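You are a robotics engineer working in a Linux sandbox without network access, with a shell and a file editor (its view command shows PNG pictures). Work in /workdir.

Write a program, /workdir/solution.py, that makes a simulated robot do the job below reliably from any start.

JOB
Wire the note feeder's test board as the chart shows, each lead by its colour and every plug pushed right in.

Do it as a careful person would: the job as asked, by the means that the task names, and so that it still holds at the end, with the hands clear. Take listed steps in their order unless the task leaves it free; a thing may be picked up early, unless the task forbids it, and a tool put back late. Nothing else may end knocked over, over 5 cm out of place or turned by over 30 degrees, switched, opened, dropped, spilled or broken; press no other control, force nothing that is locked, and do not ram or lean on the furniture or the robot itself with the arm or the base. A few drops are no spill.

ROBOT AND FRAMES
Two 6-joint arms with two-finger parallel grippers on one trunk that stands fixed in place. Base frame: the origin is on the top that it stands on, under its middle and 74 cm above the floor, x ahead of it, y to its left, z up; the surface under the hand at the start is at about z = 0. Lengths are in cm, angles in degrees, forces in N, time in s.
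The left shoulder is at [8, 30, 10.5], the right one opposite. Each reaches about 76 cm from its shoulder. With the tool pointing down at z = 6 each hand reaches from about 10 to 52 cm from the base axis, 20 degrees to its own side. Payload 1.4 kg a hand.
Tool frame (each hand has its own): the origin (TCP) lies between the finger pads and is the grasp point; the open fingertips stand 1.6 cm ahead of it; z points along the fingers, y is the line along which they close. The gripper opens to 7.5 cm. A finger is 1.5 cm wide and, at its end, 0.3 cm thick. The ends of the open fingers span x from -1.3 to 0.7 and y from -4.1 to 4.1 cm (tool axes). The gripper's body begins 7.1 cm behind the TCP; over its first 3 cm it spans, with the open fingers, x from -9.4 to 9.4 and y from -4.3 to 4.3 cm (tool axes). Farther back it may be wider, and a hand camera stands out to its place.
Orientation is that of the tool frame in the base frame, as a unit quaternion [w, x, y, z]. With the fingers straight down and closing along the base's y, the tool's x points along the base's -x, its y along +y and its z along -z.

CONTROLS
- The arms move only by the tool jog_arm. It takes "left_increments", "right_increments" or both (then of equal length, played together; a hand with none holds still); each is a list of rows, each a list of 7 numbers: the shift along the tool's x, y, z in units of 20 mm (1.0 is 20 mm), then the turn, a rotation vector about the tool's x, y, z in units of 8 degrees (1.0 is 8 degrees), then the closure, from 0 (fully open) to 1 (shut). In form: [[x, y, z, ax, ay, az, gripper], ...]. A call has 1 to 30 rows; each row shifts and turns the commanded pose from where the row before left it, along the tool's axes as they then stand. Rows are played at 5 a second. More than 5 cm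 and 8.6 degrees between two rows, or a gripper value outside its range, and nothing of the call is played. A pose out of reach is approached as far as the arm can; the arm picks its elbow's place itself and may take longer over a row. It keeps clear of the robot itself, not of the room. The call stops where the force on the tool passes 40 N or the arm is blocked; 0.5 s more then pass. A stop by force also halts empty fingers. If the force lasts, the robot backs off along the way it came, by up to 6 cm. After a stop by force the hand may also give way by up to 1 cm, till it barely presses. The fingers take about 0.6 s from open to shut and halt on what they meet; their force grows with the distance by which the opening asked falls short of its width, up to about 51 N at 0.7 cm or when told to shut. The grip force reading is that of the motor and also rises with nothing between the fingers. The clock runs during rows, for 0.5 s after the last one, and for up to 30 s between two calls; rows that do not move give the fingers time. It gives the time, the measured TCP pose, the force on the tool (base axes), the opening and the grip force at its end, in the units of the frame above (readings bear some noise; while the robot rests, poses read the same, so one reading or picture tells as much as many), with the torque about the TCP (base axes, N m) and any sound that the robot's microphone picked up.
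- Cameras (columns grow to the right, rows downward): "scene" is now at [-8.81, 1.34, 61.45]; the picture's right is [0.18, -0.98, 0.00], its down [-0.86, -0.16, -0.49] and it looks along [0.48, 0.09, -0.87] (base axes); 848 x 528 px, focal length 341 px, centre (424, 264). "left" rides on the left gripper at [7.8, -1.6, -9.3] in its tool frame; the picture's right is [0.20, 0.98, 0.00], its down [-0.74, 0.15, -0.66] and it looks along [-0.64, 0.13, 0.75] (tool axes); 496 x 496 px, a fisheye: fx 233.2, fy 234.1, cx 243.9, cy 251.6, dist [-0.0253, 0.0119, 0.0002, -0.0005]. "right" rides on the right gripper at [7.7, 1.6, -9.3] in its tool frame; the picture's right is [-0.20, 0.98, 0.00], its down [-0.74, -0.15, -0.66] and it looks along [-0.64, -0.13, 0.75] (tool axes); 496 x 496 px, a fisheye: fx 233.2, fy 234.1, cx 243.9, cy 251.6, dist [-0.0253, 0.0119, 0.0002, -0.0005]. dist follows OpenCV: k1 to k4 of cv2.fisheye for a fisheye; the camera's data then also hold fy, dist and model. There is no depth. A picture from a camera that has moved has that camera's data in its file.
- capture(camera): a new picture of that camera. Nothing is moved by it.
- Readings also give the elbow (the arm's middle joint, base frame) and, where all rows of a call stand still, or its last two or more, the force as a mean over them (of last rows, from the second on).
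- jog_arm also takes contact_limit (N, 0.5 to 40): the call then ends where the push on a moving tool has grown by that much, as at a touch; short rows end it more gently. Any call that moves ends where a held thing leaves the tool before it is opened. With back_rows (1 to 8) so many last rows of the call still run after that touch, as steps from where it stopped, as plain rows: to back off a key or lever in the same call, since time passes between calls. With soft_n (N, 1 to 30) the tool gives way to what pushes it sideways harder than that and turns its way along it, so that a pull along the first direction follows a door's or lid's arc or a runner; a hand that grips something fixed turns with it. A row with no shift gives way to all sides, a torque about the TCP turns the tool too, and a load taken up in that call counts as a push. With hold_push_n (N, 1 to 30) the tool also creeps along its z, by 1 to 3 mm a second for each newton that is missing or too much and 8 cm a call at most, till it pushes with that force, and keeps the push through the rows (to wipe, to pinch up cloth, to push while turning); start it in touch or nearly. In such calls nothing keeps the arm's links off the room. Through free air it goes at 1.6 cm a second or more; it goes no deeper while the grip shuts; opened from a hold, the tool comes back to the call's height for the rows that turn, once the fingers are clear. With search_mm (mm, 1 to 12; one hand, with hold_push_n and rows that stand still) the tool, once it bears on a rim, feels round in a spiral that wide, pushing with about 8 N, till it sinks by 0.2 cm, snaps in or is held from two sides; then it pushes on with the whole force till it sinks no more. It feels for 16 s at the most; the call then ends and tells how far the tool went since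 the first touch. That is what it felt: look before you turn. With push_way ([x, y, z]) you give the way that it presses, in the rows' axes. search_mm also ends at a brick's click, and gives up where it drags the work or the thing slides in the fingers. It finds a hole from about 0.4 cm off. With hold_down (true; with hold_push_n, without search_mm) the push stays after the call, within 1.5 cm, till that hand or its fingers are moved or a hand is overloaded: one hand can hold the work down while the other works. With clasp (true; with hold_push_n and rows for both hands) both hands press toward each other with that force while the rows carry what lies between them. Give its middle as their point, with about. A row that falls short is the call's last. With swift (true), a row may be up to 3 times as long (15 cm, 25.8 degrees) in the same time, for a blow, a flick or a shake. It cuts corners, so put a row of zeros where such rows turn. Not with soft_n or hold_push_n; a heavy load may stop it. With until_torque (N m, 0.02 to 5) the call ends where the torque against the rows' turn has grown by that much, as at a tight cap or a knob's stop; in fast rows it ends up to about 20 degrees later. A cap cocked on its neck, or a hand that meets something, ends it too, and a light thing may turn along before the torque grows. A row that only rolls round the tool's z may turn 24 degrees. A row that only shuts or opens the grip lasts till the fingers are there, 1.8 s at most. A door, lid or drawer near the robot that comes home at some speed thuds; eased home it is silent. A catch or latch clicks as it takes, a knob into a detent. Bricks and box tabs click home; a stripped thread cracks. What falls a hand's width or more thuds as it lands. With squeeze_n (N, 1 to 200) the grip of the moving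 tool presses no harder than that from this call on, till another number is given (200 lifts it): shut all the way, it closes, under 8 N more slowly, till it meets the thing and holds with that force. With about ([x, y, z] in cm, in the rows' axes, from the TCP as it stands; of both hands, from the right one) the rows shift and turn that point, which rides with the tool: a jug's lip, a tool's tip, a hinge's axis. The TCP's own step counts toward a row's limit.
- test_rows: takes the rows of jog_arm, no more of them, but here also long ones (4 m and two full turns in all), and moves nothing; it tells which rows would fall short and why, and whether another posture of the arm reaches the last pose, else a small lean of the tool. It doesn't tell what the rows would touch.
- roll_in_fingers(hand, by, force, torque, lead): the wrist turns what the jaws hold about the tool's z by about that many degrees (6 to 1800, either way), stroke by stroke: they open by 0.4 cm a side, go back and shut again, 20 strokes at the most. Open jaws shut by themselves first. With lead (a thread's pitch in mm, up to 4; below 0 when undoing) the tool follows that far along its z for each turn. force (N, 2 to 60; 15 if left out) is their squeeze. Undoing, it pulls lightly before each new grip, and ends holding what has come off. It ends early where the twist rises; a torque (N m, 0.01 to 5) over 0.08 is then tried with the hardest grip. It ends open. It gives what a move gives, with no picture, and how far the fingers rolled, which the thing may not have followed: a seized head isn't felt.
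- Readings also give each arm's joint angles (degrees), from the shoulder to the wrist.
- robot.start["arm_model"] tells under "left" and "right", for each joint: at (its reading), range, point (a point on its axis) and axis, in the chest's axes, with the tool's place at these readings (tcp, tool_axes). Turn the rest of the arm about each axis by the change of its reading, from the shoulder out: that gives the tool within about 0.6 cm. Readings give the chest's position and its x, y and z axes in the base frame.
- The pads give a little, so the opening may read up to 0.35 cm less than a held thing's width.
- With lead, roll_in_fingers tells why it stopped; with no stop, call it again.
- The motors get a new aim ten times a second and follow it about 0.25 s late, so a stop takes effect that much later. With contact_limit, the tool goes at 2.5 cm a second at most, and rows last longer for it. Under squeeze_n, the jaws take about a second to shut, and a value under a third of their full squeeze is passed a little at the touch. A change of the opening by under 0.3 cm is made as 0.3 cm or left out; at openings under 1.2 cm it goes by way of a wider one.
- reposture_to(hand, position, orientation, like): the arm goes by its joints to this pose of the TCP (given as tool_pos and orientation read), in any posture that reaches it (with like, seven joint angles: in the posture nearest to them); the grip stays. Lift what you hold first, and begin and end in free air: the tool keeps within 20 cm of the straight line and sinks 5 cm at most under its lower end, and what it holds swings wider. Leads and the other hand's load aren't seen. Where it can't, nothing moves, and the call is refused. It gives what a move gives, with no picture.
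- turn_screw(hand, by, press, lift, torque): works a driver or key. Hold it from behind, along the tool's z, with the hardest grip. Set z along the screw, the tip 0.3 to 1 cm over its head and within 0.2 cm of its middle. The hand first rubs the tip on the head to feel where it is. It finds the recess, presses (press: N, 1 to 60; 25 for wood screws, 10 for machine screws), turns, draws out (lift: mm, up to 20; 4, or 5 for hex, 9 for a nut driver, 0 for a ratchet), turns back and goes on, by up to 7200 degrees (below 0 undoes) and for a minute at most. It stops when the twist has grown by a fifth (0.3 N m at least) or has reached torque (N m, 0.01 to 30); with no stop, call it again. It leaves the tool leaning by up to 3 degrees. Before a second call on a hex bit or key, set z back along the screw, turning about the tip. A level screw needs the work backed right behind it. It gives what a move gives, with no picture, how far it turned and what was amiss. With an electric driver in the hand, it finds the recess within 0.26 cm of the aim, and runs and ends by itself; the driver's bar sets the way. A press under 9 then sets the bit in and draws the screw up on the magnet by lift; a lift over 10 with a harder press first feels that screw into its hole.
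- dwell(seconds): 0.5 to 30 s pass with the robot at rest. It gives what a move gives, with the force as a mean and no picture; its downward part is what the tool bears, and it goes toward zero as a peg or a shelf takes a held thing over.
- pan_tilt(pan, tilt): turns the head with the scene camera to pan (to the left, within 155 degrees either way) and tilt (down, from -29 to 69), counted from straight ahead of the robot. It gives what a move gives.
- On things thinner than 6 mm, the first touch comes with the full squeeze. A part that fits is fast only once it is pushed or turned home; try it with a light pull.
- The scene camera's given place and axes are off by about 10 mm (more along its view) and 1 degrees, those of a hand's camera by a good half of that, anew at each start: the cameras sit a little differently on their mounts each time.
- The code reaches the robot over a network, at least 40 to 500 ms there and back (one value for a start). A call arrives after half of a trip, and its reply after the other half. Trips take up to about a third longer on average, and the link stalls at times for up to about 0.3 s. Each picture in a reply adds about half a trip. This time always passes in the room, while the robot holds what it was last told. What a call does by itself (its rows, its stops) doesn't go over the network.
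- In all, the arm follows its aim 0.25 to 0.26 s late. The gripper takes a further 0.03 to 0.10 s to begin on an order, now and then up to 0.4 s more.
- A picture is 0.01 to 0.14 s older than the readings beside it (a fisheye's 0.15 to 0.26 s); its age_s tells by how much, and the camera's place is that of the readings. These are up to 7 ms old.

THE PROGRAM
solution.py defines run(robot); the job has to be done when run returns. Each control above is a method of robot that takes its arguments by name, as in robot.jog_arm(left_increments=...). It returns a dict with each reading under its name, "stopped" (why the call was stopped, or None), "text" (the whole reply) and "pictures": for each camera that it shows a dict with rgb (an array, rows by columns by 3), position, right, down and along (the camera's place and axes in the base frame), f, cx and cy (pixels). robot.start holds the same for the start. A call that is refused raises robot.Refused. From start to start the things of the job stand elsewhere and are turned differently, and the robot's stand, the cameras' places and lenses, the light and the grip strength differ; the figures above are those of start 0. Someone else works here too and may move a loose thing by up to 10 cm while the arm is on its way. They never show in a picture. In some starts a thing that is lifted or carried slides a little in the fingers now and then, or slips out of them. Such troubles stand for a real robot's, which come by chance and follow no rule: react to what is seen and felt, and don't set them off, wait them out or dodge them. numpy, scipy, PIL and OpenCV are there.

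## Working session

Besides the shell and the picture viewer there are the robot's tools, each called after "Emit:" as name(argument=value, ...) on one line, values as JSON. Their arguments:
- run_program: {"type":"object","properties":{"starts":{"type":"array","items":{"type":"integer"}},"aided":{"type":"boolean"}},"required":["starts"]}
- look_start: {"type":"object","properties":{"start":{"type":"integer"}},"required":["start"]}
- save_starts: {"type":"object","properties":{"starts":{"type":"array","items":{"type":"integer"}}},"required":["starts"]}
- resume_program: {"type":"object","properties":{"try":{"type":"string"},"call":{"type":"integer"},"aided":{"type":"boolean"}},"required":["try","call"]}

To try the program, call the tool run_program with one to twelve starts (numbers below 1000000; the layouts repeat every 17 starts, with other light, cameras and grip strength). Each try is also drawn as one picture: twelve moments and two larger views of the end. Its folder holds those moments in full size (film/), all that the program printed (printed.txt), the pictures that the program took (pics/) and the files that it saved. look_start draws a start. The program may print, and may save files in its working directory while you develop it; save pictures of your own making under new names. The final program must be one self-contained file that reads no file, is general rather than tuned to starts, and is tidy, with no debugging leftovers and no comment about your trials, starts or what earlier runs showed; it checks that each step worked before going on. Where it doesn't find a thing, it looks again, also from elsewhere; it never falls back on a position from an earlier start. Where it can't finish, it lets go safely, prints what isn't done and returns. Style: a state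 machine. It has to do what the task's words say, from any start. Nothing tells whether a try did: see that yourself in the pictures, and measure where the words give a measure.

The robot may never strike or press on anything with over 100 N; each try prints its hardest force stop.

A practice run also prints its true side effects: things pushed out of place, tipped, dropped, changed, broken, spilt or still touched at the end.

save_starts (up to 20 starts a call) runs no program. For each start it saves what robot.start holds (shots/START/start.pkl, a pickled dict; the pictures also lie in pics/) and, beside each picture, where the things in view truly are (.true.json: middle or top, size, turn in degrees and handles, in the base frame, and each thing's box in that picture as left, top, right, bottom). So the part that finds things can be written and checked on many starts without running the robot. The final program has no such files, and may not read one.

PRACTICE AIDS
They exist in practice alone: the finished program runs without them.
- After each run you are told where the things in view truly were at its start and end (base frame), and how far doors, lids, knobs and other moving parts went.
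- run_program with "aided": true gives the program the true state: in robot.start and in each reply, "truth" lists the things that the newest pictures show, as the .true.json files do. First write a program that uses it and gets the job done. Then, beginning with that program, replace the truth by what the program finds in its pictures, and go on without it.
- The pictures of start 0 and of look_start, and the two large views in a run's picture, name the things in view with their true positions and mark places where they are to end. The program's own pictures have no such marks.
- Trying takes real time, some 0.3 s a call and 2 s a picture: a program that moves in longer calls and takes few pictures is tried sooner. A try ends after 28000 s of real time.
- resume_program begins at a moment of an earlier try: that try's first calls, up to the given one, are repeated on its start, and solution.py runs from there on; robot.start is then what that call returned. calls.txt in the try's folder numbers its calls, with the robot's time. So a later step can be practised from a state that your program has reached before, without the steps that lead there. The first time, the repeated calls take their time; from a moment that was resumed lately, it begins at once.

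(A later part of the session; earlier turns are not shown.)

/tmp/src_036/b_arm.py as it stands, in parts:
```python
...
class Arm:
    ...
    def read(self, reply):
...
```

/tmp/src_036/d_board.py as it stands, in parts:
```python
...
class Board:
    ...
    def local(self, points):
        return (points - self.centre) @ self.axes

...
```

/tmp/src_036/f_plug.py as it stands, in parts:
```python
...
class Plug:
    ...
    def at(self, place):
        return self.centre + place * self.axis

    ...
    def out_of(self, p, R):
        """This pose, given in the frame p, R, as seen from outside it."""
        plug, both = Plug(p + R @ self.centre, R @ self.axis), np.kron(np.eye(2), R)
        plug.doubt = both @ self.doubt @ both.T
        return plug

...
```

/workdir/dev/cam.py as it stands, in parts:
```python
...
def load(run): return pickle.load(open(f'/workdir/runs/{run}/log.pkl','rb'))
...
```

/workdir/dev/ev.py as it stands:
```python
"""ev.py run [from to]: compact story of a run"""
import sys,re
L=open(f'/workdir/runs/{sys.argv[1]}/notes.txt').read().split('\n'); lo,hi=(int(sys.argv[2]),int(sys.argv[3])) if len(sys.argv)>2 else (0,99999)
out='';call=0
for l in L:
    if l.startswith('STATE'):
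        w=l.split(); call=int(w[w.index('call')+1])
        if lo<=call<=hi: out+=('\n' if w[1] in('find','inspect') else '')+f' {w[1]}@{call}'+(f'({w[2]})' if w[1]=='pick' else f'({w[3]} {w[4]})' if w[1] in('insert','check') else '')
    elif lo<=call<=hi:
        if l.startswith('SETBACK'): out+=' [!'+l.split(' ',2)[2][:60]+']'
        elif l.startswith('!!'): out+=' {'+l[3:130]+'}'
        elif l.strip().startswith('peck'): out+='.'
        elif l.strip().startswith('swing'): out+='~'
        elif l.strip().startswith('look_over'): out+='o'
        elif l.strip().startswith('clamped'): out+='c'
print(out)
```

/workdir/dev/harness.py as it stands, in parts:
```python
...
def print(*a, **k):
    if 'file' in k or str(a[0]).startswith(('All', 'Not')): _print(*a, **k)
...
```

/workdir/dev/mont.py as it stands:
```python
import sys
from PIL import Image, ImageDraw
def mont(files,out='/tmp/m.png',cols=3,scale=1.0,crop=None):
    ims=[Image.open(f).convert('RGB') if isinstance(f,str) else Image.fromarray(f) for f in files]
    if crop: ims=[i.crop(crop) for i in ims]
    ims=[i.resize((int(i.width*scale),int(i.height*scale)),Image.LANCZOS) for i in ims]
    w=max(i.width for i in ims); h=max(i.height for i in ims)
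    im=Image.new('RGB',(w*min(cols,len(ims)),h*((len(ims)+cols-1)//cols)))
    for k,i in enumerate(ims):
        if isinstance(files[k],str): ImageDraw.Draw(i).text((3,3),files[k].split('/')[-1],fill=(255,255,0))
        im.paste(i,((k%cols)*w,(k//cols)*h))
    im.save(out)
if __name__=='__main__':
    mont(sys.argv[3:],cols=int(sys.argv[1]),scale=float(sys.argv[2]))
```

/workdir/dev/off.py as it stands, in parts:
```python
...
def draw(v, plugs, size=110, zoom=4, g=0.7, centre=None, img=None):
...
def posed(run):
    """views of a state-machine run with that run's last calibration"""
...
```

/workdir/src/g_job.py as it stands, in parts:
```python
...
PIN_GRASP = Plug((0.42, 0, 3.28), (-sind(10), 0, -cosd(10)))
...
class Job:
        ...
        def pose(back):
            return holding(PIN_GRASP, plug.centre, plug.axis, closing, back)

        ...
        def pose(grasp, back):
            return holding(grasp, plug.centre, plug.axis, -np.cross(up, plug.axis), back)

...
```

```bash
cd /workdir; for r in runs/036_*; do echo "== $r"; grep -h SETBACK $r/notes.txt 2>/dev/null | cut -c1-150; done; cat dev/sec.sh; cat dev/story.sh; ls runs/036_start204
```

```text
== runs/036_start204
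SETBACK clamp the right arm cannot reach [26.1 -6.7 19.6]
SETBACK insert the pin does not enter socket BATTERY -
SETBACK pick the left hand shut to 0.0 cm, not on a plug's body
SETBACK find no loose yellow plug is to be seen
== runs/036_start205
== runs/036_start206
== runs/036_start207
SETBACK clamp the right hand does not get hold of the pin
SETBACK pick the left hand shut to 0.0 cm, not on a plug's body
== runs/036_start208
SETBACK approach the left arm was stopped on its way
SETBACK approach the left arm was stopped on its way
SETBACK regrasp the left arm cannot reach [26.9 27.8 24. ]
== runs/036_start209
SETBACK insert the board has been moved
== runs/036_start210
== runs/036_start211
SETBACK clamp the right hand does not get hold of the pin
SETBACK insert socket MOTOR + is not seen where it was
SETBACK insert the board has been moved
SETBACK clamp the right hand does not get hold of the pin
SETBACK clamp the right hand does not get hold of the pin
SETBACK retake the left camera does not show the yellow plug where it was
SETBACK retake the left camera does not show the black plug where it was
SETBACK retake the left camera does not show the red plug where it was
SETBACK check no plug is seen standing in socket BUTTON IN
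SETBACK find no loose yellow plug is to be seen
SETBACK pick the left hand shut to 0.0 cm, not on a plug's body
SETBACK find no loose yellow plug is to be seen
SETBACK find no loose yellow plug is to be seen
SETBACK find no loose yellow plug is to be seen
SETBACK pick the left camera does not show the yellow plug where it was
SETBACK find no loose yellow plug is to be seen
SETBACK find no loose yellow plug is to be seen
SETBACK find no loose yellow plug is to be seen
SETBACK find no loose yellow plug is to be seen
SETBACK find no loose yellow plug is to be seen
SETBACK find no loose yellow plug is to be seen
SETBACK find no loose yellow plug is to be seen
SETBACK find no loose yellow plug is to be seen
SETBACK find no loose yellow plug is to be seen
SETBACK find no loose yellow plug is to be seen
SETBACK find no loose yellow plug is to be seen
SETBACK find no loose yellow plug is to be seen
SETBACK pick the left hand shut to 0.1 cm, not on a plug's body
SETBACK pick the left hand shut to 0.1 cm, not on a plug's body
SETBACK pick the left hand shut to 0.2 cm, not on a plug's body
SETBACK pick the left hand shut to 0.1 cm, not on a plug's body
== runs/036_start212
== runs/036_start213
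SETBACK clamp the right arm cannot reach [34.3 -6.4 18.3]
== runs/036_start215
SETBACK clamp the right arm cannot reach [32.4 -6.9 18.5]
== runs/036_start217
#!/bin/bash
# sec.sh run from to : notes of the states that begin between these calls
awk -v a=$2 -v b=$3 '/^STATE/{for(i=1;i<NF;i++) if($i=="call") c=$(i+1)} c>=a&&c<=b' /workdir/runs/$1/notes.txt | grep -v "${4:-observe\|settle\|push}" | cut -c1-190 | head -${5:-50}
#!/bin/bash
# story.sh NNN : setbacks and board moves of each start of a run
cd /workdir
for r in $(ls runs | grep ^$1); do echo "== $r"; python3 dev/ev.py $r | sed -E 's/ (present|clamp|regrasp|approach|seat|find|recover|inspect|survey|calibrate|plan)@[0-9]+//g' | grep -a '\[!\|{\|retake\|fetch' | cut -c1-${2:-300}; done
python3 dev/drag.py $(ls runs | grep ^$1) | grep -B1 MOVED
calls.txt
film
film.png
fits.pkl
log.pkl
notes.txt
pics
printed.txt
solution.py
states.pkl
```

```bash
cd /workdir; for r in 036_start204 036_start213 036_start215; do echo == $r; grep -a -B9 -A6 "SETBACK clamp" runs/$r/notes.txt | cut -c1-200; done
```

```text
== 036_start204
    observe 78 black [0.73 0.55 0.51] 23 [ 0.33  0.06 -0.32] [-0.59  0.97 -1.77]
    load [-0.89 -0.02  1.62] 166.17 -0.02 width 1.08 quality 0.22 0.21
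STATE present black None call 78 t 177.0
  station [30.26  3.68 20.11] -103.54 [-0.66  0.16  0.73] [ 0.23  0.13  0.05  0.08 -0.62]
STATE clamp black None call 79 t 182.9
    observe 81 black [0.88 0.45 0.58] 23 [ 0.05 -0.03 -0.06] [-4.38  1.01 -5.  ]
    observe 81 black [0.89 0.45 0.59] 23 [ 0.08 -0.13 -0.1 ] [-4.79  1.1  -5.41]
    load [-0.87 -0.    1.64] 170.22 -0.01 width 1.08 quality 0.2 0.2
    left belief [30.25  3.8  20.03] [-0.27 -0.96  0.05] truth [-0.15  0.23 -0.07]
SETBACK clamp the right arm cannot reach [26.1 -6.7 19.6]
STATE recover black None call 81 t 183.9
STATE present black None call 83 t 186.8
  station [31.13  5.84 19.92] -102.68 [-0.71  0.16  0.69] [ 0.4   0.56 -0.04 -0.18 -0.21]
STATE clamp black None call 84 t 188.7
    observe 86 black [0.88 0.33 0.51] 26 [ 0.08 -0.06 -0.04] [-1.08  0.25 -1.53]
    observe 86 black [0.89 0.34 0.52] 26 [ 0.16 -0.22 -0.12] [-1.76  0.4  -2.24]
== 036_start213
    observe 289 yellow [0.61 0.6  0.57] 22 [ 0.12  0.08 -0.14] [ 0.32 -5.01 -1.94]
    load [-0.79  0.02  1.26] 174.26 -0.02 width 1.08 quality 0.24 0.25
STATE present yellow MOTOR - call 289 t 472.1
  station [36.87  4.61 19.75] -98.56 [-0.74  0.11  0.66] [ 0.77  0.11 -0.12 -0.21  0.07]
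STATE clamp yellow MOTOR - call 290 t 476.6
    observe 292 yellow [0.74 0.69 0.66] 21 [ 0.03 -0.05  0.01] [ 1.43 -0.2  -0.08]
    observe 292 yellow [0.73 0.69 0.65] 23 [ 0.13 -0.18 -0.03] [ 0.71 -0.1  -0.55]
    load [-0.76  0.02  1.19] 172.87 -0.02 width 1.08 quality 0.32 0.34
    left belief [36.82  4.52 19.69] [-0.13 -0.99 -0.02] truth [-0.12  0.17  0.08]
SETBACK clamp the right arm cannot reach [34.3 -6.4 18.3]
STATE recover yellow MOTOR - call 292 t 477.4
STATE present yellow MOTOR - call 294 t 479.9
  station [31.96  4.4  19.72] -99.5 [-0.75  0.13  0.65] [-0.21  0.06 -0.14  0.21  0.23]
STATE clamp yellow MOTOR - call 295 t 481.7
    observe 297 yellow [0.73 0.69 0.64] 21 [ 0.03 -0.03  0.  ] [ 1.25 -0.2  -0.07]
    observe 297 yellow [0.73 0.69 0.64] 21 [ 0.07 -0.11 -0.02] [ 1.05 -0.17 -0.35]
== 036_start215
    observe 79 black [0.8  0.51 0.38] 42 [-0.29 -0.12 -0.81] [ 0.98 -7.1   0.45]
    load [ 0.64 -0.01  1.17] 3.29 0.0 width 1.12 quality 0.18 0.2
STATE present black None call 79 t 158.8
  station [35.55  3.92 20.57] -104.76 [-0.74  0.2   0.64] [ 0.51  0.45  0.29 -0.64  0.27]
STATE clamp black None call 81 t 167.6
    observe 83 black [0.69 0.47 0.63] 41 [ 0.15 -0.15 -0.18] [ 1.91 -0.49  2.48]
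    observe 83 black [0.72 0.46 0.62] 42 [ 0.3  -0.11 -0.32] [ 3.31 -0.86  3.74]
    load [0.82 0.   1.26] 7.87 0.0 width 1.12 quality 0.3 0.29
    left belief [35.52  3.82 20.23] [-0.19 -0.98 -0.05] truth [-0.14  0.32 -0.17]
SETBACK clamp the right arm cannot reach [32.4 -6.9 18.5]
STATE recover black None call 83 t 168.4
STATE present black None call 85 t 170.7
  station [34.75  2.75 20.88] -100.2 [-0.73  0.13  0.67] [ 0.35  0.21  0.44  0.03 -0.03]
STATE clamp black None call 86 t 172.3
    observe 88 black [0.7  0.44 0.56] 42 [ 0.09  0.03 -0.12] [ 1.16 -0.21  1.8 ]
    observe 88 black [0.7  0.44 0.56] 42 [ 0.17  0.05 -0.2 ] [ 1.58 -0.28  2.07]
```

```bash
cd /workdir; for r in 036_start207 036_start211; do echo == $r; grep -a -B22 -A2 "SETBACK clamp" runs/$r/notes.txt | grep -av settle | cut -c1-200 | head -90; done
```

```text
== 036_start207
    left belief [32.45 25.48 23.53] [ 0.47 -0.88 -0.  ] truth [-0.21  0.03 -0.07]
    observe 336 yellow [0.49 0.48 0.75] 29 [ 0.3  -0.01 -0.01] [-0.36 -0.19  0.67]
    right belief [32.75 25.44 23.51] [ 0.47 -0.88  0.  ]
    observe 341 yellow [0.47 0.46 0.75] 29 [-0.03  0.09  0.03] [ 1.45  0.77 -1.71]
    right belief [32.69 25.46 23.49] [ 0.46 -0.89 -0.01]
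    clamped 0.0 [-0.3 -0.8 -1.4] [ 1.3 -0.8  1.6]
    clamped 0.0 [-1.8 -2.  -1.1] [ 1.3 -0.8  1.6]
    clamped 1.14 [ 0.9 -0.7  0.6] [ 1.3 -0.8  1.6]
SETBACK clamp the right hand does not get hold of the pin
STATE recover yellow SWITCH OUT call 362 t 592.1
STATE present yellow SWITCH OUT call 367 t 600.7
== 036_start211
    observe 182 black [0.83 0.43 0.5 ] 28 [ 0.13 -0.34 -0.03] [-1.26 -0.58 -0.57]
    right belief [35.09 26.97 23.4 ] [ 0.42 -0.91  0.  ]
    observe 187 black [0.82 0.38 0.55] 28 [-0.03 -0.41 -0.08] [ 1.05  0.47 -2.  ]
    right belief [35.06 26.98 23.43] [ 0.41 -0.91  0.  ]
    clamped 0.0 [ 0.7 -0.7  0.3] [1.2 0.2 0.2]
    clamped 0.0 [-1.3  0.5 -1.1] [1.2 0.2 0.2]
    clamped 1.08 [-6.2 -6.3  0.1] [1.2 0.2 0.2]
SETBACK clamp the right hand does not get hold of the pin
STATE recover black BATTERY - call 209 t 352.0
STATE present black BATTERY - call 214 t 360.8
--
    left belief [29.61 18.09 20.01] [ 0.14 -0.99  0.05] truth [-1.43  0.07 -0.19]
    observe 748 blue [0.63 0.55 0.32] 18 [-0.21  0.13  0.06] [ 3.1   0.43 -0.31]
    right belief [29.4  18.22 20.01] [ 0.14 -0.99  0.04]
    observe 753 blue [0.81 0.64 0.38] 16 [-0.12  0.35  0.08] [ 0.94  0.07 -1.42]
    right belief [29.27 18.48 20.04] [ 0.13 -0.99  0.04]
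    clamped 0.0 [1.2 2.5 0.4] [1.4 0.  1.5]
    clamped 0.0 [ 1.9  2.2 -0.1] [1.4 0.  1.5]
    clamped 0.0 [0.1 1.6 0.1] [1.4 0.  1.5]
SETBACK clamp the right hand does not get hold of the pin
STATE recover blue MOTOR + call 775 t 1268.2
STATE present blue MOTOR + call 780 t 1275.9
--
    left belief [31.91 16.35 19.68] [ 0.01 -1.    0.02] truth [-1.43  0.1  -0.21]
    observe 788 blue [0.79 0.61 0.38] 19 [-0.14  0.05  0.08] [ 0.45 -0.04 -1.64]
    right belief [31.77 16.44 19.76] [-0.   -1.    0.03]
    observe 793 blue [0.68 0.59 0.41] 8 [0.   0.04 0.02] [ 1.33 -0.02 -0.47]
    right belief [31.76 16.47 19.76] [-0.   -1.    0.02]
    clamped 0.0 [ 1.6  1.7 -3.2] [-0.9  0.9 -2. ]
    clamped 0.0 [0.3 0.7 0.2] [-0.9  0.9 -2. ]
    clamped 0.0 [ 0.8  0.6 -0.7] [-0.9  0.9 -2. ]
SETBACK clamp the right hand does not get hold of the pin
STATE recover blue MOTOR + call 815 t 1317.2
STATE fetch blue MOTOR + call 820 t 1325.4
```

```bash
cd /workdir; sed -n 1,60p dev/pv.py; grep -a -n "right" runs/036_start207/calls.txt | sed -n 1,5p | cut -c1-200; ls runs/036_start207/pics | awk -F_ '$1>=330 && $1<=362' | grep png
```

```text
"""pv.py run calls [-s scale -c cols -k crop]: pictures of these calls"""
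import sys,glob,os,pickle,argparse,numpy as np
from PIL import Image, ImageDraw
sys.path.insert(0,'/workdir/dev'); from mont import mont
ap=argparse.ArgumentParser(); ap.add_argument('run'); ap.add_argument('calls'); ap.add_argument('-c',type=int,default=4); ap.add_argument('-s',type=float,default=0.7); ap.add_argument('-k',default=None); ap.add_argument('-g',type=float,default=0.7); ap.add_argument('-m',default='left,right,scene')
a=ap.parse_args(); d=glob.glob(f'/workdir/runs/{a.run}')[0]; log=pickle.load(open(d+'/log.pkl','rb'))
want=set()
for part in a.calls.split(','):
    lo,_,hi=part.partition('-'); want|=set(range(int(lo),int(hi or lo)+1))
ims=[]
for c in a.m.split(','):
    files=sorted(glob.glob(f'{d}/pics/*_{c}.png'),key=lambda f:int(os.path.basename(f).split('_')[0]))
    calls=[i for i,(n,kw,r) in enumerate(log) if c in r.get('pictures',{})]
    for i,f in zip(calls,files[len(files)-len(calls):]):
        if i in want:
            x=np.array(Image.open(f).convert('RGB'))/255.
            if c!='scene': x=np.rot90(x,2)
            im=Image.fromarray((x**a.g*255).astype(np.uint8))
            if a.k: im=im.crop(eval(a.k))
            ImageDraw.Draw(im).text((3,3),f'{i} {c}',fill=(255,255,0)); ims.append((i,np.array(im)))
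ims.sort(key=lambda t:t[0]); mont([x for _,x in ims],cols=a.c,scale=a.s,out='/tmp/m.png'); print([i for i,_ in ims])
335_left.png
348_left.png
352_left.png
354_left.png
356_left.png
361_left.png
```

```bash
cd /workdir; python3 dev/pv.py 036_start207 332-362 -m left,right -c 3 -s 1.3 -k "(90,40,400,350)"
```

```text
[336, 341, 347, 354, 360]
```

View /tmp/m.png

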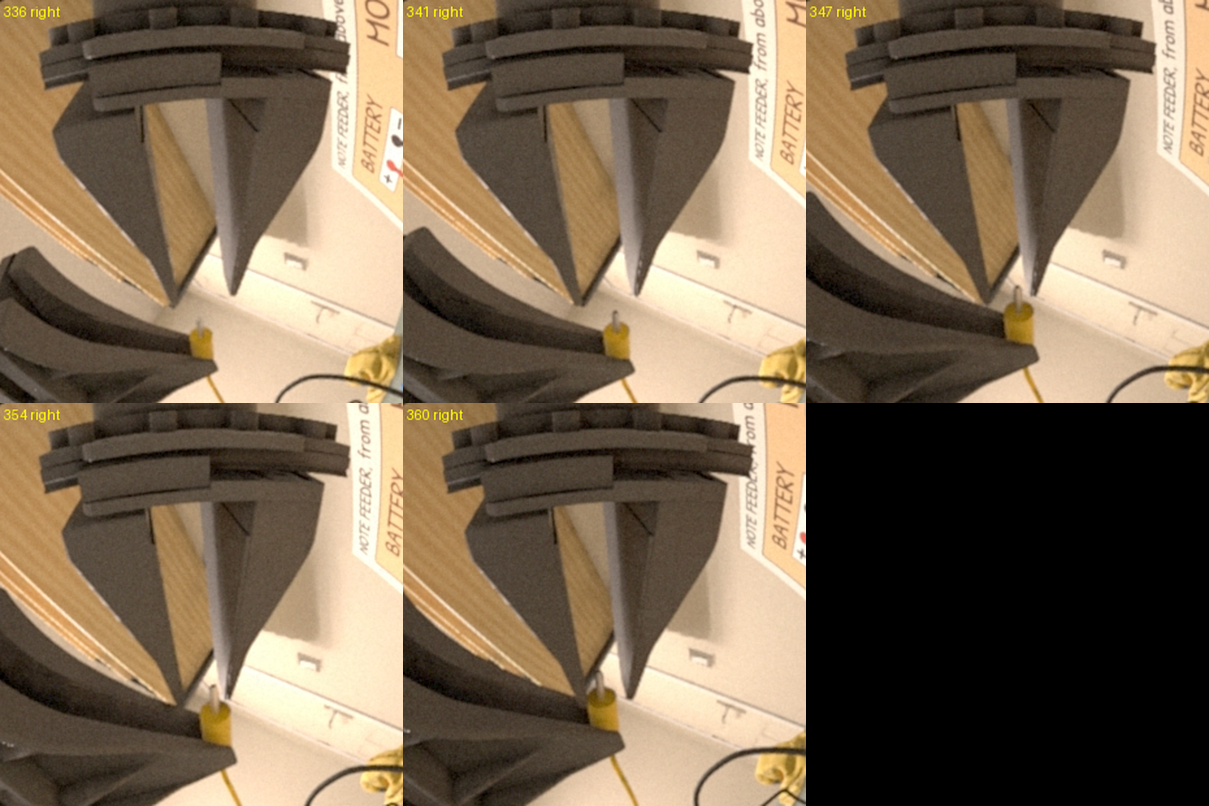

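```bash
cd /workdir; for r in runs/034_* runs/036_*; do echo -n "$(basename $r): "; awk '/^STATE/{if(s!="")printf "[%s] ", s; s=""} /clamped/{s=s" "$2} END{print ""}' $r/notes.txt; done; cat dev/off.py; grep -n "def true_plug" -A14 dev/harness.py
```

```text
034_start10: [ 0.2] [ 0.2] [ 0.22] [ 0.0 0.18] [ 0.2] [ 0.2] [ 0.2] [ 0.2] 
034_start12: [ 0.19] [ 0.19] [ 0.19] [ 0.19] [ 0.19] [ 0.19] [ 0.19] [ 0.19] 
034_start14: [ 0.19] [ 0.19] [ 0.19] [ 0.19] [ 0.19] [ 0.23] [ 0.19] [ 0.19] 
034_start15: [ 0.19] [ 0.19] [ 0.19] [ 0.19] [ 0.19] [ 0.19] [ 0.19] [ 0.22] 
034_start16: [ 0.2] [ 0.21] [ 0.2] [ 0.21] [ 0.2] [ 0.2] [ 0.2] [ 0.2] 
034_start9: 
036_start204: [ 0.22] [ 0.19] [ 0.19] [ 0.19] [ 0.19] [ 0.19] [ 0.19] [ 0.19] [ 0.19] 
036_start205: [ 0.2] [ 0.2] [ 0.2] [ 0.23] [ 0.2] [ 0.2] [ 0.2] [ 0.2] 
036_start206: [ 0.19] [ 0.19] [ 0.19] [ 0.23] [ 0.19] [ 0.19] [ 0.19] [ 0.19] 
036_start207: [ 0.2] [ 0.2] [ 0.2] [ 0.0 0.0 1.14] [ 0.2] [ 0.2] [ 0.2] [ 0.2] [ 0.2] 
036_start208: [ 0.19] [ 0.19] [ 0.19] [ 0.19] [ 0.19] [ 0.19] [ 0.19] [ 0.22] [ 0.19] 
036_start209: [ 0.19] [ 0.19] [ 0.19] [ 0.19] [ 0.19] [ 0.19] [ 0.19] [ 0.19] 
036_start210: [ 0.2] [ 0.2] [ 0.2] [ 0.2] [ 0.2] [ 0.2] [ 0.2] [ 0.2] 
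036_start211: [ 0.21] [ 0.0 0.0 1.08] [ 0.21] [ 0.21] [ 0.0 0.21] [ 0.21] [ 0.0 0.21] [ 0.21] [ 0.0 0.0 0.0] [ 0.0 0.0 0.0] [ 0.21] [ 0.21] 
036_start212: [ 0.2] [ 0.2] [ 0.2] [ 0.2] [ 0.2] [ 0.23] [ 0.2] [ 0.2] 
036_start213: [ 0.21] [ 0.21] [ 0.21] [ 0.21] [ 0.21] [ 0.21] [ 0.21] [ 0.21] 
036_start215: [ 0.23] [ 0.21] [ 0.21] [ 0.21] [ 0.21] [ 0.21] [ 0.23] [ 0.21] 
036_start217: [ 0.2] [ 0.2] [ 0.2] [ 0.2] [ 0.2] [ 0.2] [ 0.2] [ 0.2] 
"""offline helpers: load sources and logs"""
import glob, pickle, os, sys, json
from PIL import Image, ImageDraw
for _f in sorted(glob.glob('/workdir/src/[a-z]_*.py')): exec(compile(open(_f).read(), _f, 'exec'))
from mont import mont
def note(*a): pass
def keep_fit(*a): pass
def keep_cand(*a): pass
np.set_printoptions(suppress=True, linewidth=170, precision=2)
def truth(r, name): return [t for t in r.get('truth', []) if name in t['name']]
def loadlog(run):
    d = glob.glob(f'/workdir/runs/{run}')[0]
    log = pickle.load(open(d + '/log.pkl', 'rb'))
    files = {c: sorted(glob.glob(f'{d}/pics/*_{c}.png'), key=lambda f: int(os.path.basename(f).split('_')[0])) for c in ('left', 'right', 'scene')}
    for c in files:
        P = [r['pictures'][c] for n, kw, r in log if c in r.get('pictures', {})]
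        assert len(P) <= len(files[c]), (c, len(P), len(files[c]))
        for p, f in zip(P, files[c][len(files[c]) - len(P):]):
            if 'rgb' not in p: p['rgb'] = cv2.imread(f)[..., ::-1].copy()
    return log
class Fake:
    def __init__(s, start): s.start = start
def replay(run):
    log = loadlog(run); rob = Fake(log[0][2]); A = {h: Arm(rob, h) for h in ('left', 'right')}; V = []
    for i, (n, kw, r) in enumerate(log):
        if 'left_tool_pos' in r:
            for a in A.values(): a.read(r)
        if n == 'capture':
            c = kw['camera']; v = View(r['pictures'][c], A.get(c)); v.cam = c; v.truth = r.get('truth', []); v.call = i; v.raw = r['pictures'][c]; V.append(v)
    return A, V, log
def show(a, g=0.8): return ((np.asarray(a) / 255.) ** g * 255).astype(np.uint8)
def draw(v, plugs, size=110, zoom=4, g=0.7, centre=None, img=None):
    c = v.project(plugs[0].centre if centre is None else centre).round().astype(int); h = size // 2
    src = show(v.rgb, g) if img is None else np.repeat(np.uint8(img * 255)[..., None], 3, 2)
    pad = cv2.copyMakeBorder(src, 300, 300, 300, 300, cv2.BORDER_CONSTANT); c = np.clip(c, -200, 700)
    im = cv2.resize(pad[c[1] + 300 - h:c[1] + 300 + h, c[0] + 300 - h:c[0] + 300 + h], None, fx=zoom, fy=zoom, interpolation=cv2.INTER_CUBIC)
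    for P, col in zip(plugs, [(0, 255, 0), (255, 0, 255), (0, 255, 255), (255, 255, 255)] * 3):
        pts = outline(v, np.r_[P.centre, P.axis][None])[0][0]; ok = getattr(P, 'seen', np.ones(len(pts), bool))
        for x, o in zip((v.project(pts) - c + h + 0.5) * zoom - 0.5, ok): cv2.circle(im, tuple(x.round().astype(int)), 1, col if o else (90, 90, 255), -1)
    return np.ascontiguousarray(np.rot90(im, 2))
import zlib
def states(run):
    d = glob.glob(f'/workdir/runs/{run}')[0]; return pickle.load(open(d + '/states.pkl', 'rb'))
def posed(run):
    """views of a state-machine run with that run's last calibration"""
    A, V, log = replay(run); S = states(run); name, plain = pickle.loads(S[max(S)]); j = plain[1]
    for h in A: A[h].errors = j[h][1]['errors']
    b = j['room'][1]['board'][1]; B = Board(*b['centre'][:2], b['yaw'])
    for v in V:
        v.tag = v.call
        if v.arm: v.update(); v.cache.pop('clear', None)
    t = truth(log[0][2], 'board'); TB = Board(*t[0]['centre'][:2], t[0]['yaw']) if t else None
    return A, V, log, B, TB
def alive(x):
    if isinstance(x, tuple) and x and isinstance(x[0], str) and x[0].startswith('$'):
        if x[0] in ('$robot', '$method'): return x
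        o = object.__new__(globals()[x[0][1:]]); vars(o).update({k: alive(v) for k, v in x[1].items()}); return o
    if isinstance(x, dict): return {k: alive(v) for k, v in x.items()}
    if isinstance(x, (list, tuple)): return type(x)(alive(v) for v in x)
    return x
def job_at(S, call):
    k = max(k for k in S if k <= call); name, plain = pickle.loads(S[k]); return name, alive(plain)
def restrict(j): pass
36:def true_plug(job, plug):
37-    """belief minus truth, in the board's axes"""
38-    T = [np.array(t['centre']) for t in job.robot.truth if t['name'] == job.colour + ' plug']; B = _true_board(job)
39-    if not T or B is None: return None
40-    return min((job.room.board.local(plug.at(0.15)) - B.local(t) for t in T), key=np.linalg.norm)
41-def true_tip(job):
42-    T = [t for t in job.robot.truth if t['name'] == job.colour + ' plug']; B = _true_board(job)
43-    if not T or B is None: return None
44-    t = min(T, key=lambda t: math.dist(t['centre'], B.socket(job.socket)))
45-    return B.local(np.array(t['centre'])) - (*SOCKETS[job.socket], 7.2), t.get('tilt')
46-def _plain(x):
47-    if isinstance(x, Logged): return ('$robot',)
48-    if hasattr(x, '__self__') and isinstance(x.__self__, Job): return ('$method', x.__name__)
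49-    if isinstance(x, (Arm, Chain, Board, Room, Plug, Job)): return ('$' + type(x).__name__, {k: _plain(v) for k, v in vars(x).items() if k != 'survey'})
50-    if isinstance(x, dict): return {k: _plain(v) for k, v in x.items()}
```

```bash
cd /workdir/dev; cat > t50.py <<'E'
exec(open('/workdir/dev/off.py').read())
ims=[]
for run,lo,hi in (('036_start207',330,361),('036_start211',180,209),('036_start207',367,400),('034_start10',0,0)):
    A,V,log,B,TB=posed(run)
    for v in V:
        if v.cam=='right' and lo<=v.call<=hi:
            p,R=v.arm.pose(v.q)
            T=[t for t in v.truth if 'plug' in t['name']]
            t=min(T,key=lambda t:math.dist(t['centre'],p))
            c=B.centre+B.axes@TB.local(np.array(t['centre']))
            print(run,v.call,'truth in right tool',R.T@(c-p),'want',PIN_GRASP.at(0.15),'q',np.degrees(v.q))
            ims.append(draw(v,[PIN_GRASP.out_of(p,R)],size=90,zoom=3))
mont(ims,cols=5,scale=1,out='/tmp/m.png')
E
python3 t50.py
```

```text
036_start207 336 truth in right tool [0.26 0.36 6.95] want [0.39 0.   3.13] q [ 42.08  43.52  78.93 -54.48  21.12  63.02]
036_start207 341 truth in right tool [ 1.19 -0.12  4.82] want [0.39 0.   3.13] q [ 43.93  45.52  72.87 -50.97  22.56  62.03]
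036_start207 347 truth in right tool [ 1.29 -0.06  2.93] want [0.39 0.   3.13] q [ 45.79  46.63  69.76 -47.58  24.79  59.82]
036_start207 354 truth in right tool [ 1.39 -0.09  2.43] want [0.39 0.   3.13] q [ 46.33  46.98  68.96 -47.28  25.44  59.85]
036_start207 360 truth in right tool [0.56 0.45 2.35] want [0.39 0.   3.13] q [ 46.61  47.31  70.11 -47.26  25.71  60.93]
036_start211 182 truth in right tool [ 0.88 -2.98 19.02] want [0.39 0.   3.13] q [ 40.62  45.73  74.37 -52.97  23.71  65.83]
036_start211 187 truth in right tool [ 0.92 -2.89 16.96] want [0.39 0.   3.13] q [ 42.8   45.93  71.45 -47.11  25.99  60.97]
036_start211 193 truth in right tool [ 1.52 -3.4  15.02] want [0.39 0.   3.13] q [ 44.64  47.    67.97 -44.85  28.29  60.16]
036_start211 200 truth in right tool [ 1.03 -3.08 14.64] want [0.39 0.   3.13] q [ 45.06  47.55  66.8  -42.25  28.5   60.21]
036_start211 207 truth in right tool [ 0.59 -2.56 14.44] want [0.39 0.   3.13] q [ 45.33  47.99  66.29 -41.77  28.82  59.88]
036_start207 374 truth in right tool [0.37 0.15 6.86] want [0.39 0.   3.13] q [ 41.19  27.15 102.38 -52.43  31.44  55.43]
036_start207 378 truth in right tool [0.55 0.37 4.82] want [0.39 0.   3.13] q [ 43.35  29.02  99.31 -51.07  34.65  54.97]
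036_start207 383 truth in right tool [0.6  0.44 2.98] want [0.39 0.   3.13] q [ 45.22  30.52  96.28 -48.99  36.88  54.51]
```

View /tmp/m.png

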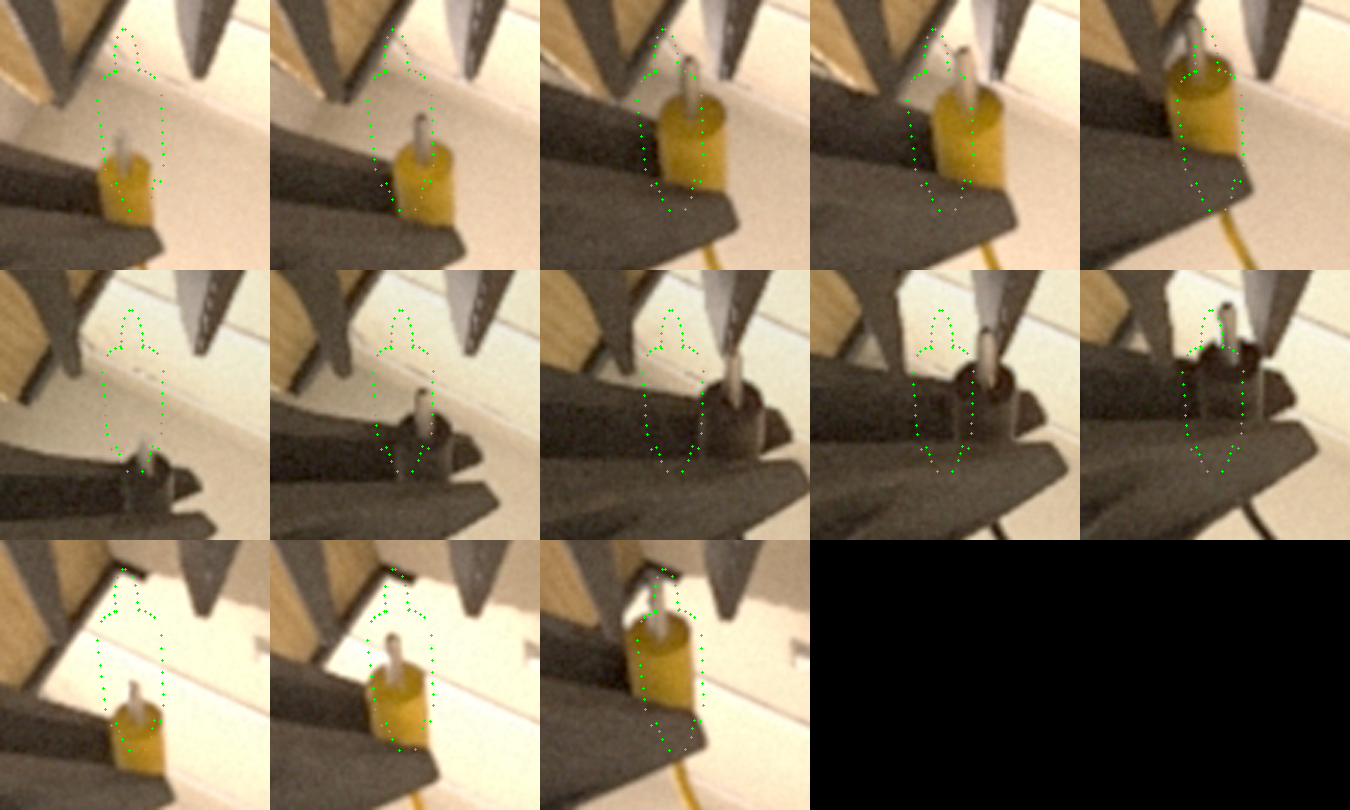

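```bash
cd /workdir; bash dev/sec.sh 036_start207 328 335 "observe" 40; sed -n 333,362p runs/036_start207/calls.txt | cut -c1-200; python3 - <<'E'
import pickle
log=pickle.load(open('/workdir/runs/036_start207/log.pkl','rb'))
for i in range(333,361):
    n,kw,r=log[i]
    if n=='jog_arm': print(i,len(kw.get('right_increments',[])),r['stopped'],r['right_joint angles'],r['right_force'],[k for k in r if 'reach' in k or 'short' in k or 'clear' in k])
print(log[346][2]['text'][:1500])
E
```

```text
STATE clamp yellow SWITCH OUT call 328 t 553.0
    load [-0.93 -0.01  1.05] 167.61 -0.0 width 1.13 quality 0.29 0.29
    left belief [32.45 25.48 23.53] [ 0.47 -0.88 -0.  ] truth [-0.21  0.03 -0.07]
      settle [-0.04 -0.33  1.87 -0.09  0.3   0.05] [-0.04 -0.31  0.8  -1.05 -0.31  0.98] [ 0.23  0.22 -0.02]
      settle [-0.04 -0.31  0.8  -1.05 -0.31  0.98] [-0.08 -0.31  0.05 -1.1  -0.02  0.66] [ 0.05  0.13 -0.48]
      settle [-0.08 -0.31  0.05 -1.1  -0.02  0.66] [-0.04 -0.21 -0.01 -0.46  0.08  0.02] [-0.01  0.04 -0.29]
    right belief [32.75 25.44 23.51] [ 0.47 -0.88  0.  ]
      settle [-0.1   0.06  1.73 -0.55  0.24  0.29] [-0.09 -0.08  0.92 -0.27 -0.46  0.56] [0.13 0.21 0.44]
      settle [-0.09 -0.08  0.92 -0.27 -0.46  0.56] [ 0.11 -0.08 -0.34 -0.29  0.09  0.56] [ 0.1  -0.06 -0.38]
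      settle [ 0.11 -0.08 -0.34 -0.29  0.09  0.56] [ 0.08 -0.08  1.    0.29  0.14 -0.64] [ 0.08 -0.01  0.61]
    right belief [32.69 25.46 23.49] [ 0.46 -0.89 -0.01]
      settle [-0.07 -0.06  1.69 -0.71 -0.07  0.61] [-0.03 -0.08  1.58 -0.84 -0.11  0.61] [0.14 0.18 0.72]
      settle [-0.03 -0.08  1.58 -0.84 -0.11  0.61] [ 0.03 -0.08 -0.58  0.24 -0.29 -0.43] [ 0.05 -0.01 -0.34]
      settle [ 0.03 -0.08 -0.58  0.24 -0.29 -0.43] [ 0.06 -0.1   1.91 -1.36  0.28  0.84] [0.18 0.11 0.76]
    clamped 0.0 [-0.3 -0.8 -1.4] [ 1.3 -0.8  1.6]
      settle [ 0.05  0.14  1.31 -1.18  0.09  0.6 ] [ 0.03 -0.05  0.82  0.06  0.18 -0.37] [0.02 0.   0.48]
      settle [ 0.03 -0.05  0.82  0.06  0.18 -0.37] [-0.05 -0.1  -0.43  0.35  0.14 -0.5 ] [-0.12 -0.03 -0.28]
      settle [-0.05 -0.1  -0.43  0.35  0.14 -0.5 ] [-0.1  -0.09  1.9  -1.22 -0.06  0.73] [0.09 0.23 0.82]
    clamped 0.0 [-1.8 -2.  -1.1] [ 1.3 -0.8  1.6]
      settle [ 0.02  0.2   1.36 -0.66 -0.09  0.41] [-0.01 -0.05  0.19  0.19 -0.09 -0.07] [0.02 0.03 0.12]
      settle [-0.01 -0.05  0.19  0.19 -0.09 -0.07] [-0.05 -0.08  0.07 -0.34 -0.06 -0.62] [-0.03  0.04 -0.07]
    clamped 1.14 [ 0.9 -0.7  0.6] [ 1.3 -0.8  1.6]
SETBACK clamp the right hand does not get hold of the pin
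333 562.6 s jog_arm
334 563.8 s jog_arm
335 565.0 s jog_arm
336 565.1 s capture
337 566.9 s jog_arm
338 568.1 s jog_arm
339 569.3 s jog_arm
340 570.5 s jog_arm
341 570.6 s capture
342 571.8 s jog_arm
343 573.1 s jog_arm
344 574.4 s jog_arm
345 575.5 s jog_arm
346 576.7 s jog_arm
347 576.8 s capture
348 577.9 s jog_arm
349 578.9 s jog_arm
350 580.3 s jog_arm
351 581.5 s jog_arm
352 582.7 s jog_arm
353 583.9 s jog_arm
354 584.0 s capture
355 585.2 s jog_arm
356 586.2 s jog_arm
357 587.6 s jog_arm
358 588.8 s jog_arm
359 590.0 s jog_arm
360 590.1 s capture
361 591.1 s jog_arm
362 592.1 s jog_arm
333 3 None [42.3, 43.4, 0.0, 78.4, -53.7, 21.7, 61.8] [2.0, 1.4, 0.0] []
334 3 None [42.3, 43.4, 0.0, 79.3, -53.9, 21.2, 62.4] [3.0, 0.5, -0.3] []
335 3 None [42.0, 43.4, 0.0, 79.2, -54.9, 21.1, 63.3] [1.3, 2.0, -0.4] []
337 5 None [44.3, 45.1, 0.0, 72.6, -49.9, 22.6, 60.8] [-3.0, -3.1, 0.4] []
338 3 None [43.9, 45.4, 0.0, 73.3, -50.6, 23.2, 60.8] [-0.2, 0.4, 0.8] []
339 3 None [43.8, 45.4, 0.0, 74.7, -50.6, 22.6, 61.1] [1.6, 1.4, 0.3] []
340 3 None [44.1, 45.4, 0.0, 73.1, -51.3, 22.5, 62.3] [-1.1, -1.3, -1.0] []
342 1 None [44.1, 45.3, 0.0, 73.1, -50.9, 22.5, 61.5] [-0.4, -1.0, -0.6] []
343 4 None [46.1, 46.5, 0.0, 70.2, -48.3, 25.3, 60.0] [-3.7, -3.3, -0.4] []
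344 3 None [45.8, 46.6, 0.0, 70.2, -48.4, 25.3, 60.3] [-1.4, 0.6, 0.7] []
345 3 None [45.7, 46.6, 0.0, 72.4, -49.4, 25.4, 61.3] [2.0, 1.3, 0.4] []
346 3 None [45.7, 46.5, 0.0, 69.9, -47.8, 24.8, 59.9] [-0.6, 0.5, -0.8] []
348 1 None [45.6, 46.6, 0.0, 69.8, -47.4, 25.4, 59.8] [-0.3, -0.8, -1.4] []
349 1 None [45.7, 46.6, 0.0, 69.8, -47.4, 25.4, 59.7] [0.0, 1.0, -0.8] []
350 4 None [46.3, 46.6, 0.0, 69.9, -47.4, 25.2, 60.0] [0.4, 0.2, 0.3] []
351 3 None [46.3, 46.8, 0.0, 70.4, -48.6, 25.2, 60.9] [-0.4, 0.5, 0.4] []
352 3 None [46.4, 47.0, 0.0, 71.5, -49.0, 25.3, 61.2] [0.9, 0.4, 1.8] []
353 3 None [46.5, 46.9, 0.0, 69.1, -47.4, 25.4, 60.0] [-2.3, -2.1, -0.9] []
355 1 None [46.4, 46.9, 0.0, 68.9, -47.0, 25.8, 59.6] [-1.8, -2.0, -1.1] []
356 1 None [46.4, 46.9, 0.0, 68.9, -47.0, 25.8, 59.6] [-2.2, -1.5, -0.1] []
357 4 None [46.7, 47.0, 0.0, 68.9, -47.2, 25.7, 60.1] [-0.5, -0.6, 1.5] []
358 3 None [46.7, 47.1, 0.0, 70.3, -48.1, 25.9, 60.4] [1.4, -0.1, 1.9] []
359 3 None [46.7, 47.2, 0.0, 70.3, -47.5, 25.6, 61.0] [0.8, -0.1, 1.6] []Traceback (most recent call last):
  File "<stdin>", line 6, in <module>
KeyError: 'text'
```

```bash
cd /workdir/dev; cat > t51.py <<'E'
import pickle,glob,re,numpy as np
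rows=[]
for d in sorted(glob.glob('/workdir/runs/03[46]_*')):
    try: log=pickle.load(open(d+'/log.pkl','rb'))
    except Exception: continue
    L=open(d+'/notes.txt',errors='ignore').read().split('\n')
    for i,l in enumerate(L):
        if l.startswith('STATE clamp'):
            j=next((k for k in range(i+1,len(L)) if L[k].startswith('STATE')),None)
            if j is None: continue
            c=int(re.search(r'call (\d+)',L[j]).group(1))
            seg=L[i:j]
            if not any('clamped' in s for s in seg): continue
            res=[np.linalg.norm(np.array(re.findall(r'\[([^\]]*)\]',s)[-1].split(),float)) for s in seg if 'settle' in s]
            r=next(log[k][2] for k in range(c,0,-1) if 'right_joint angles' in log[k][2])
            q=r['right_joint angles']
            rows.append((q[5],q[1],q[3],q[4],len(res),max(res,default=0),res[-1] if res else 0,sum('clamped' in s for s in seg),d[-12:]))
print(np.degrees(0), log[0][2]['arm_model']['right']['range'])
for r in sorted(rows): print(*[f'{x:6.2f}' if not isinstance(x,str) else x for x in r])
E
python3 t51.py | awk 'NR<=45 || NR%6==0'
```

```text
0.0 [[-148.0, 173.0], [-88.0, 118.0], [0.0, 0.0], [2.0, 175.0], [-88.0, 88.0], [2.0, 178.0], [-118.0, 118.0]]
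 22.20  59.10  50.60 -55.00   6.00   0.68   0.08   1.00 /034_start15
 22.50  55.80  54.90 -38.20   9.00   1.06   0.87   1.00 036_start211
 22.60  53.10  61.70 -49.90   4.00   0.47   0.47   1.00 036_start212
 23.40  50.20  65.60 -43.30   4.00   0.26   0.15   1.00 036_start217
 23.50  50.00  70.10 -59.90   4.00   0.41   0.41   1.00 036_start205
 23.90  59.50  50.80 -49.50  12.00   3.49   0.07   2.00 036_start211
 24.00  52.10  63.30 -48.80   4.00   0.33   0.07   1.00 036_start209
 24.40  57.70  50.10 -40.90   6.00   0.39   0.13   1.00 036_start207
 25.30  47.20  70.20 -47.10  14.00   0.86   0.09   3.00 036_start207
 25.30  56.10  55.20 -41.10   4.00   0.28   0.09   1.00 036_start208
 25.50  55.90  57.20 -46.10   6.00   0.41   0.28   1.00 036_start206
 26.00  57.50  49.50 -40.20   7.00   0.89   0.55   1.00 /034_start16
 26.20  51.40  61.40 -43.50   8.00   1.03   0.24   1.00 036_start208
 26.50  50.20  63.40 -39.50   4.00   0.49   0.49   1.00 036_start210
 26.70  49.90  68.00 -45.40   4.00   0.27   0.16   1.00 036_start217
 27.40  40.30  83.40 -54.50   3.00   0.26   0.26   1.00 036_start212
 28.00  43.10  76.30 -46.00   4.00   0.34   0.34   1.00 /034_start16
 28.10  46.30  71.20 -53.30   3.00   0.21   0.04   1.00 036_start213
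 28.40  47.80  69.60 -39.40   4.00   0.36   0.36   1.00 036_start217
 28.80  41.70  80.90 -48.20   3.00   0.54   0.45   1.00 /034_start14
 28.80  48.60  64.60 -41.50  15.00   1.28   0.74   3.00 036_start211
 29.10  40.60  82.60 -56.20   3.00   0.24   0.06   1.00 036_start209
 29.30  49.50  67.90 -54.20   5.00   0.34   0.34   1.00 /034_start15
 29.40  35.60  86.70 -46.70   3.00   0.36   0.36   1.00 036_start212
 29.50  39.70  84.80 -51.50   4.00   0.34   0.11   1.00 036_start210
 30.60  46.20  67.10 -35.10   7.00   0.60   0.12   1.00 /034_start10
 31.50  38.50  87.60 -54.80  12.00   1.82   0.80   2.00 036_start211
 32.30  38.00  85.40 -58.90   4.00   0.24   0.24   1.00 /034_start15
 32.50  50.00  59.00 -37.30   7.00   0.53   0.21   1.00 036_start204
 32.80  41.50  79.80 -50.00   3.00   0.51   0.51   1.00 036_start205
 33.10  36.60  84.40 -46.50   2.00   0.18   0.09   1.00 036_start207
 33.10  38.40  81.10 -41.90   5.00   0.43   0.35   1.00 036_start205
 33.50  36.00  89.70 -49.80   0.00   0.00   0.00   1.00 036_start215
 33.70  27.40 100.80 -57.50   3.00   0.31   0.20   1.00 036_start213
 33.70  37.40  88.20 -48.60   5.00   0.24   0.20   1.00 /034_start16
 33.80  31.70  87.10 -35.30   5.00   0.49   0.24   1.00 036_start208
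 34.10  26.30 105.30 -55.00   1.00   0.06   0.06   1.00 036_start215
 34.50  30.20  95.80 -47.10   0.00   0.00   0.00   1.00 036_start215
 34.90  37.40  85.30 -45.10  10.00   0.97   0.69   2.00 /034_start10
 35.30  35.20  85.90 -40.70   0.00   0.00   0.00   1.00 036_start210
 35.60  39.20  82.60 -43.60   1.00   0.09   0.09   1.00 036_start206
 36.60  30.30  96.40 -49.20   5.00   0.60   0.08   1.00 036_start207
 37.80  28.50  99.90 -52.90   5.00   0.36   0.36   1.00 036_start206
 38.20  25.10 100.10 -51.70   1.00   0.06   0.06   1.00 036_start204
 40.10  15.30 135.20 -70.70   3.00   0.19   0.06   1.00 036_start217
 40.90  27.40 101.60 -51.30   1.00   0.06   0.06   1.00 /034_start12
 41.90   6.40 127.20 -51.80   3.00   0.27   0.11   1.00 036_start217
 42.20  17.90 113.40 -50.20   3.00   0.37   0.37   1.00 /034_start14
 44.20   9.10 138.90 -71.40   8.00   0.57   0.30   1.00 036_start211
 46.20 -10.90 156.60 -67.60   1.00   0.09   0.09   1.00 /034_start12
 46.70  -2.10 153.60 -70.30   3.00   0.24   0.13   1.00 036_start215
 47.50   7.30 138.90 -73.80   2.00   0.11   0.08   1.00 /034_start15
 48.70  -3.00 150.90 -72.70   2.00   0.25   0.07   1.00 036_start213
 49.90   2.80 146.90 -72.40   1.00   0.26   0.26   1.00 036_start208
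 50.60  16.20 125.80 -63.10  14.00   1.67   0.22   3.00 036_start211
 52.00   6.70 141.00 -66.70   2.00   0.11   0.08   1.00 036_start206
 54.20  -5.20 142.80 -55.80   3.00   0.26   0.22   1.00 036_start207
 55.70   1.60 138.80 -63.70   2.00   0.21   0.10   1.00 036_start209
 59.40  -4.00 151.70 -68.40   3.00   0.36   0.11   1.00 036_start205
 61.60  -3.90 154.10 -69.50   4.00   0.34   0.25   1.00 036_start209
 74.60 -15.60 150.40 -49.80   0.00   0.00   0.00   1.00 036_start204
```

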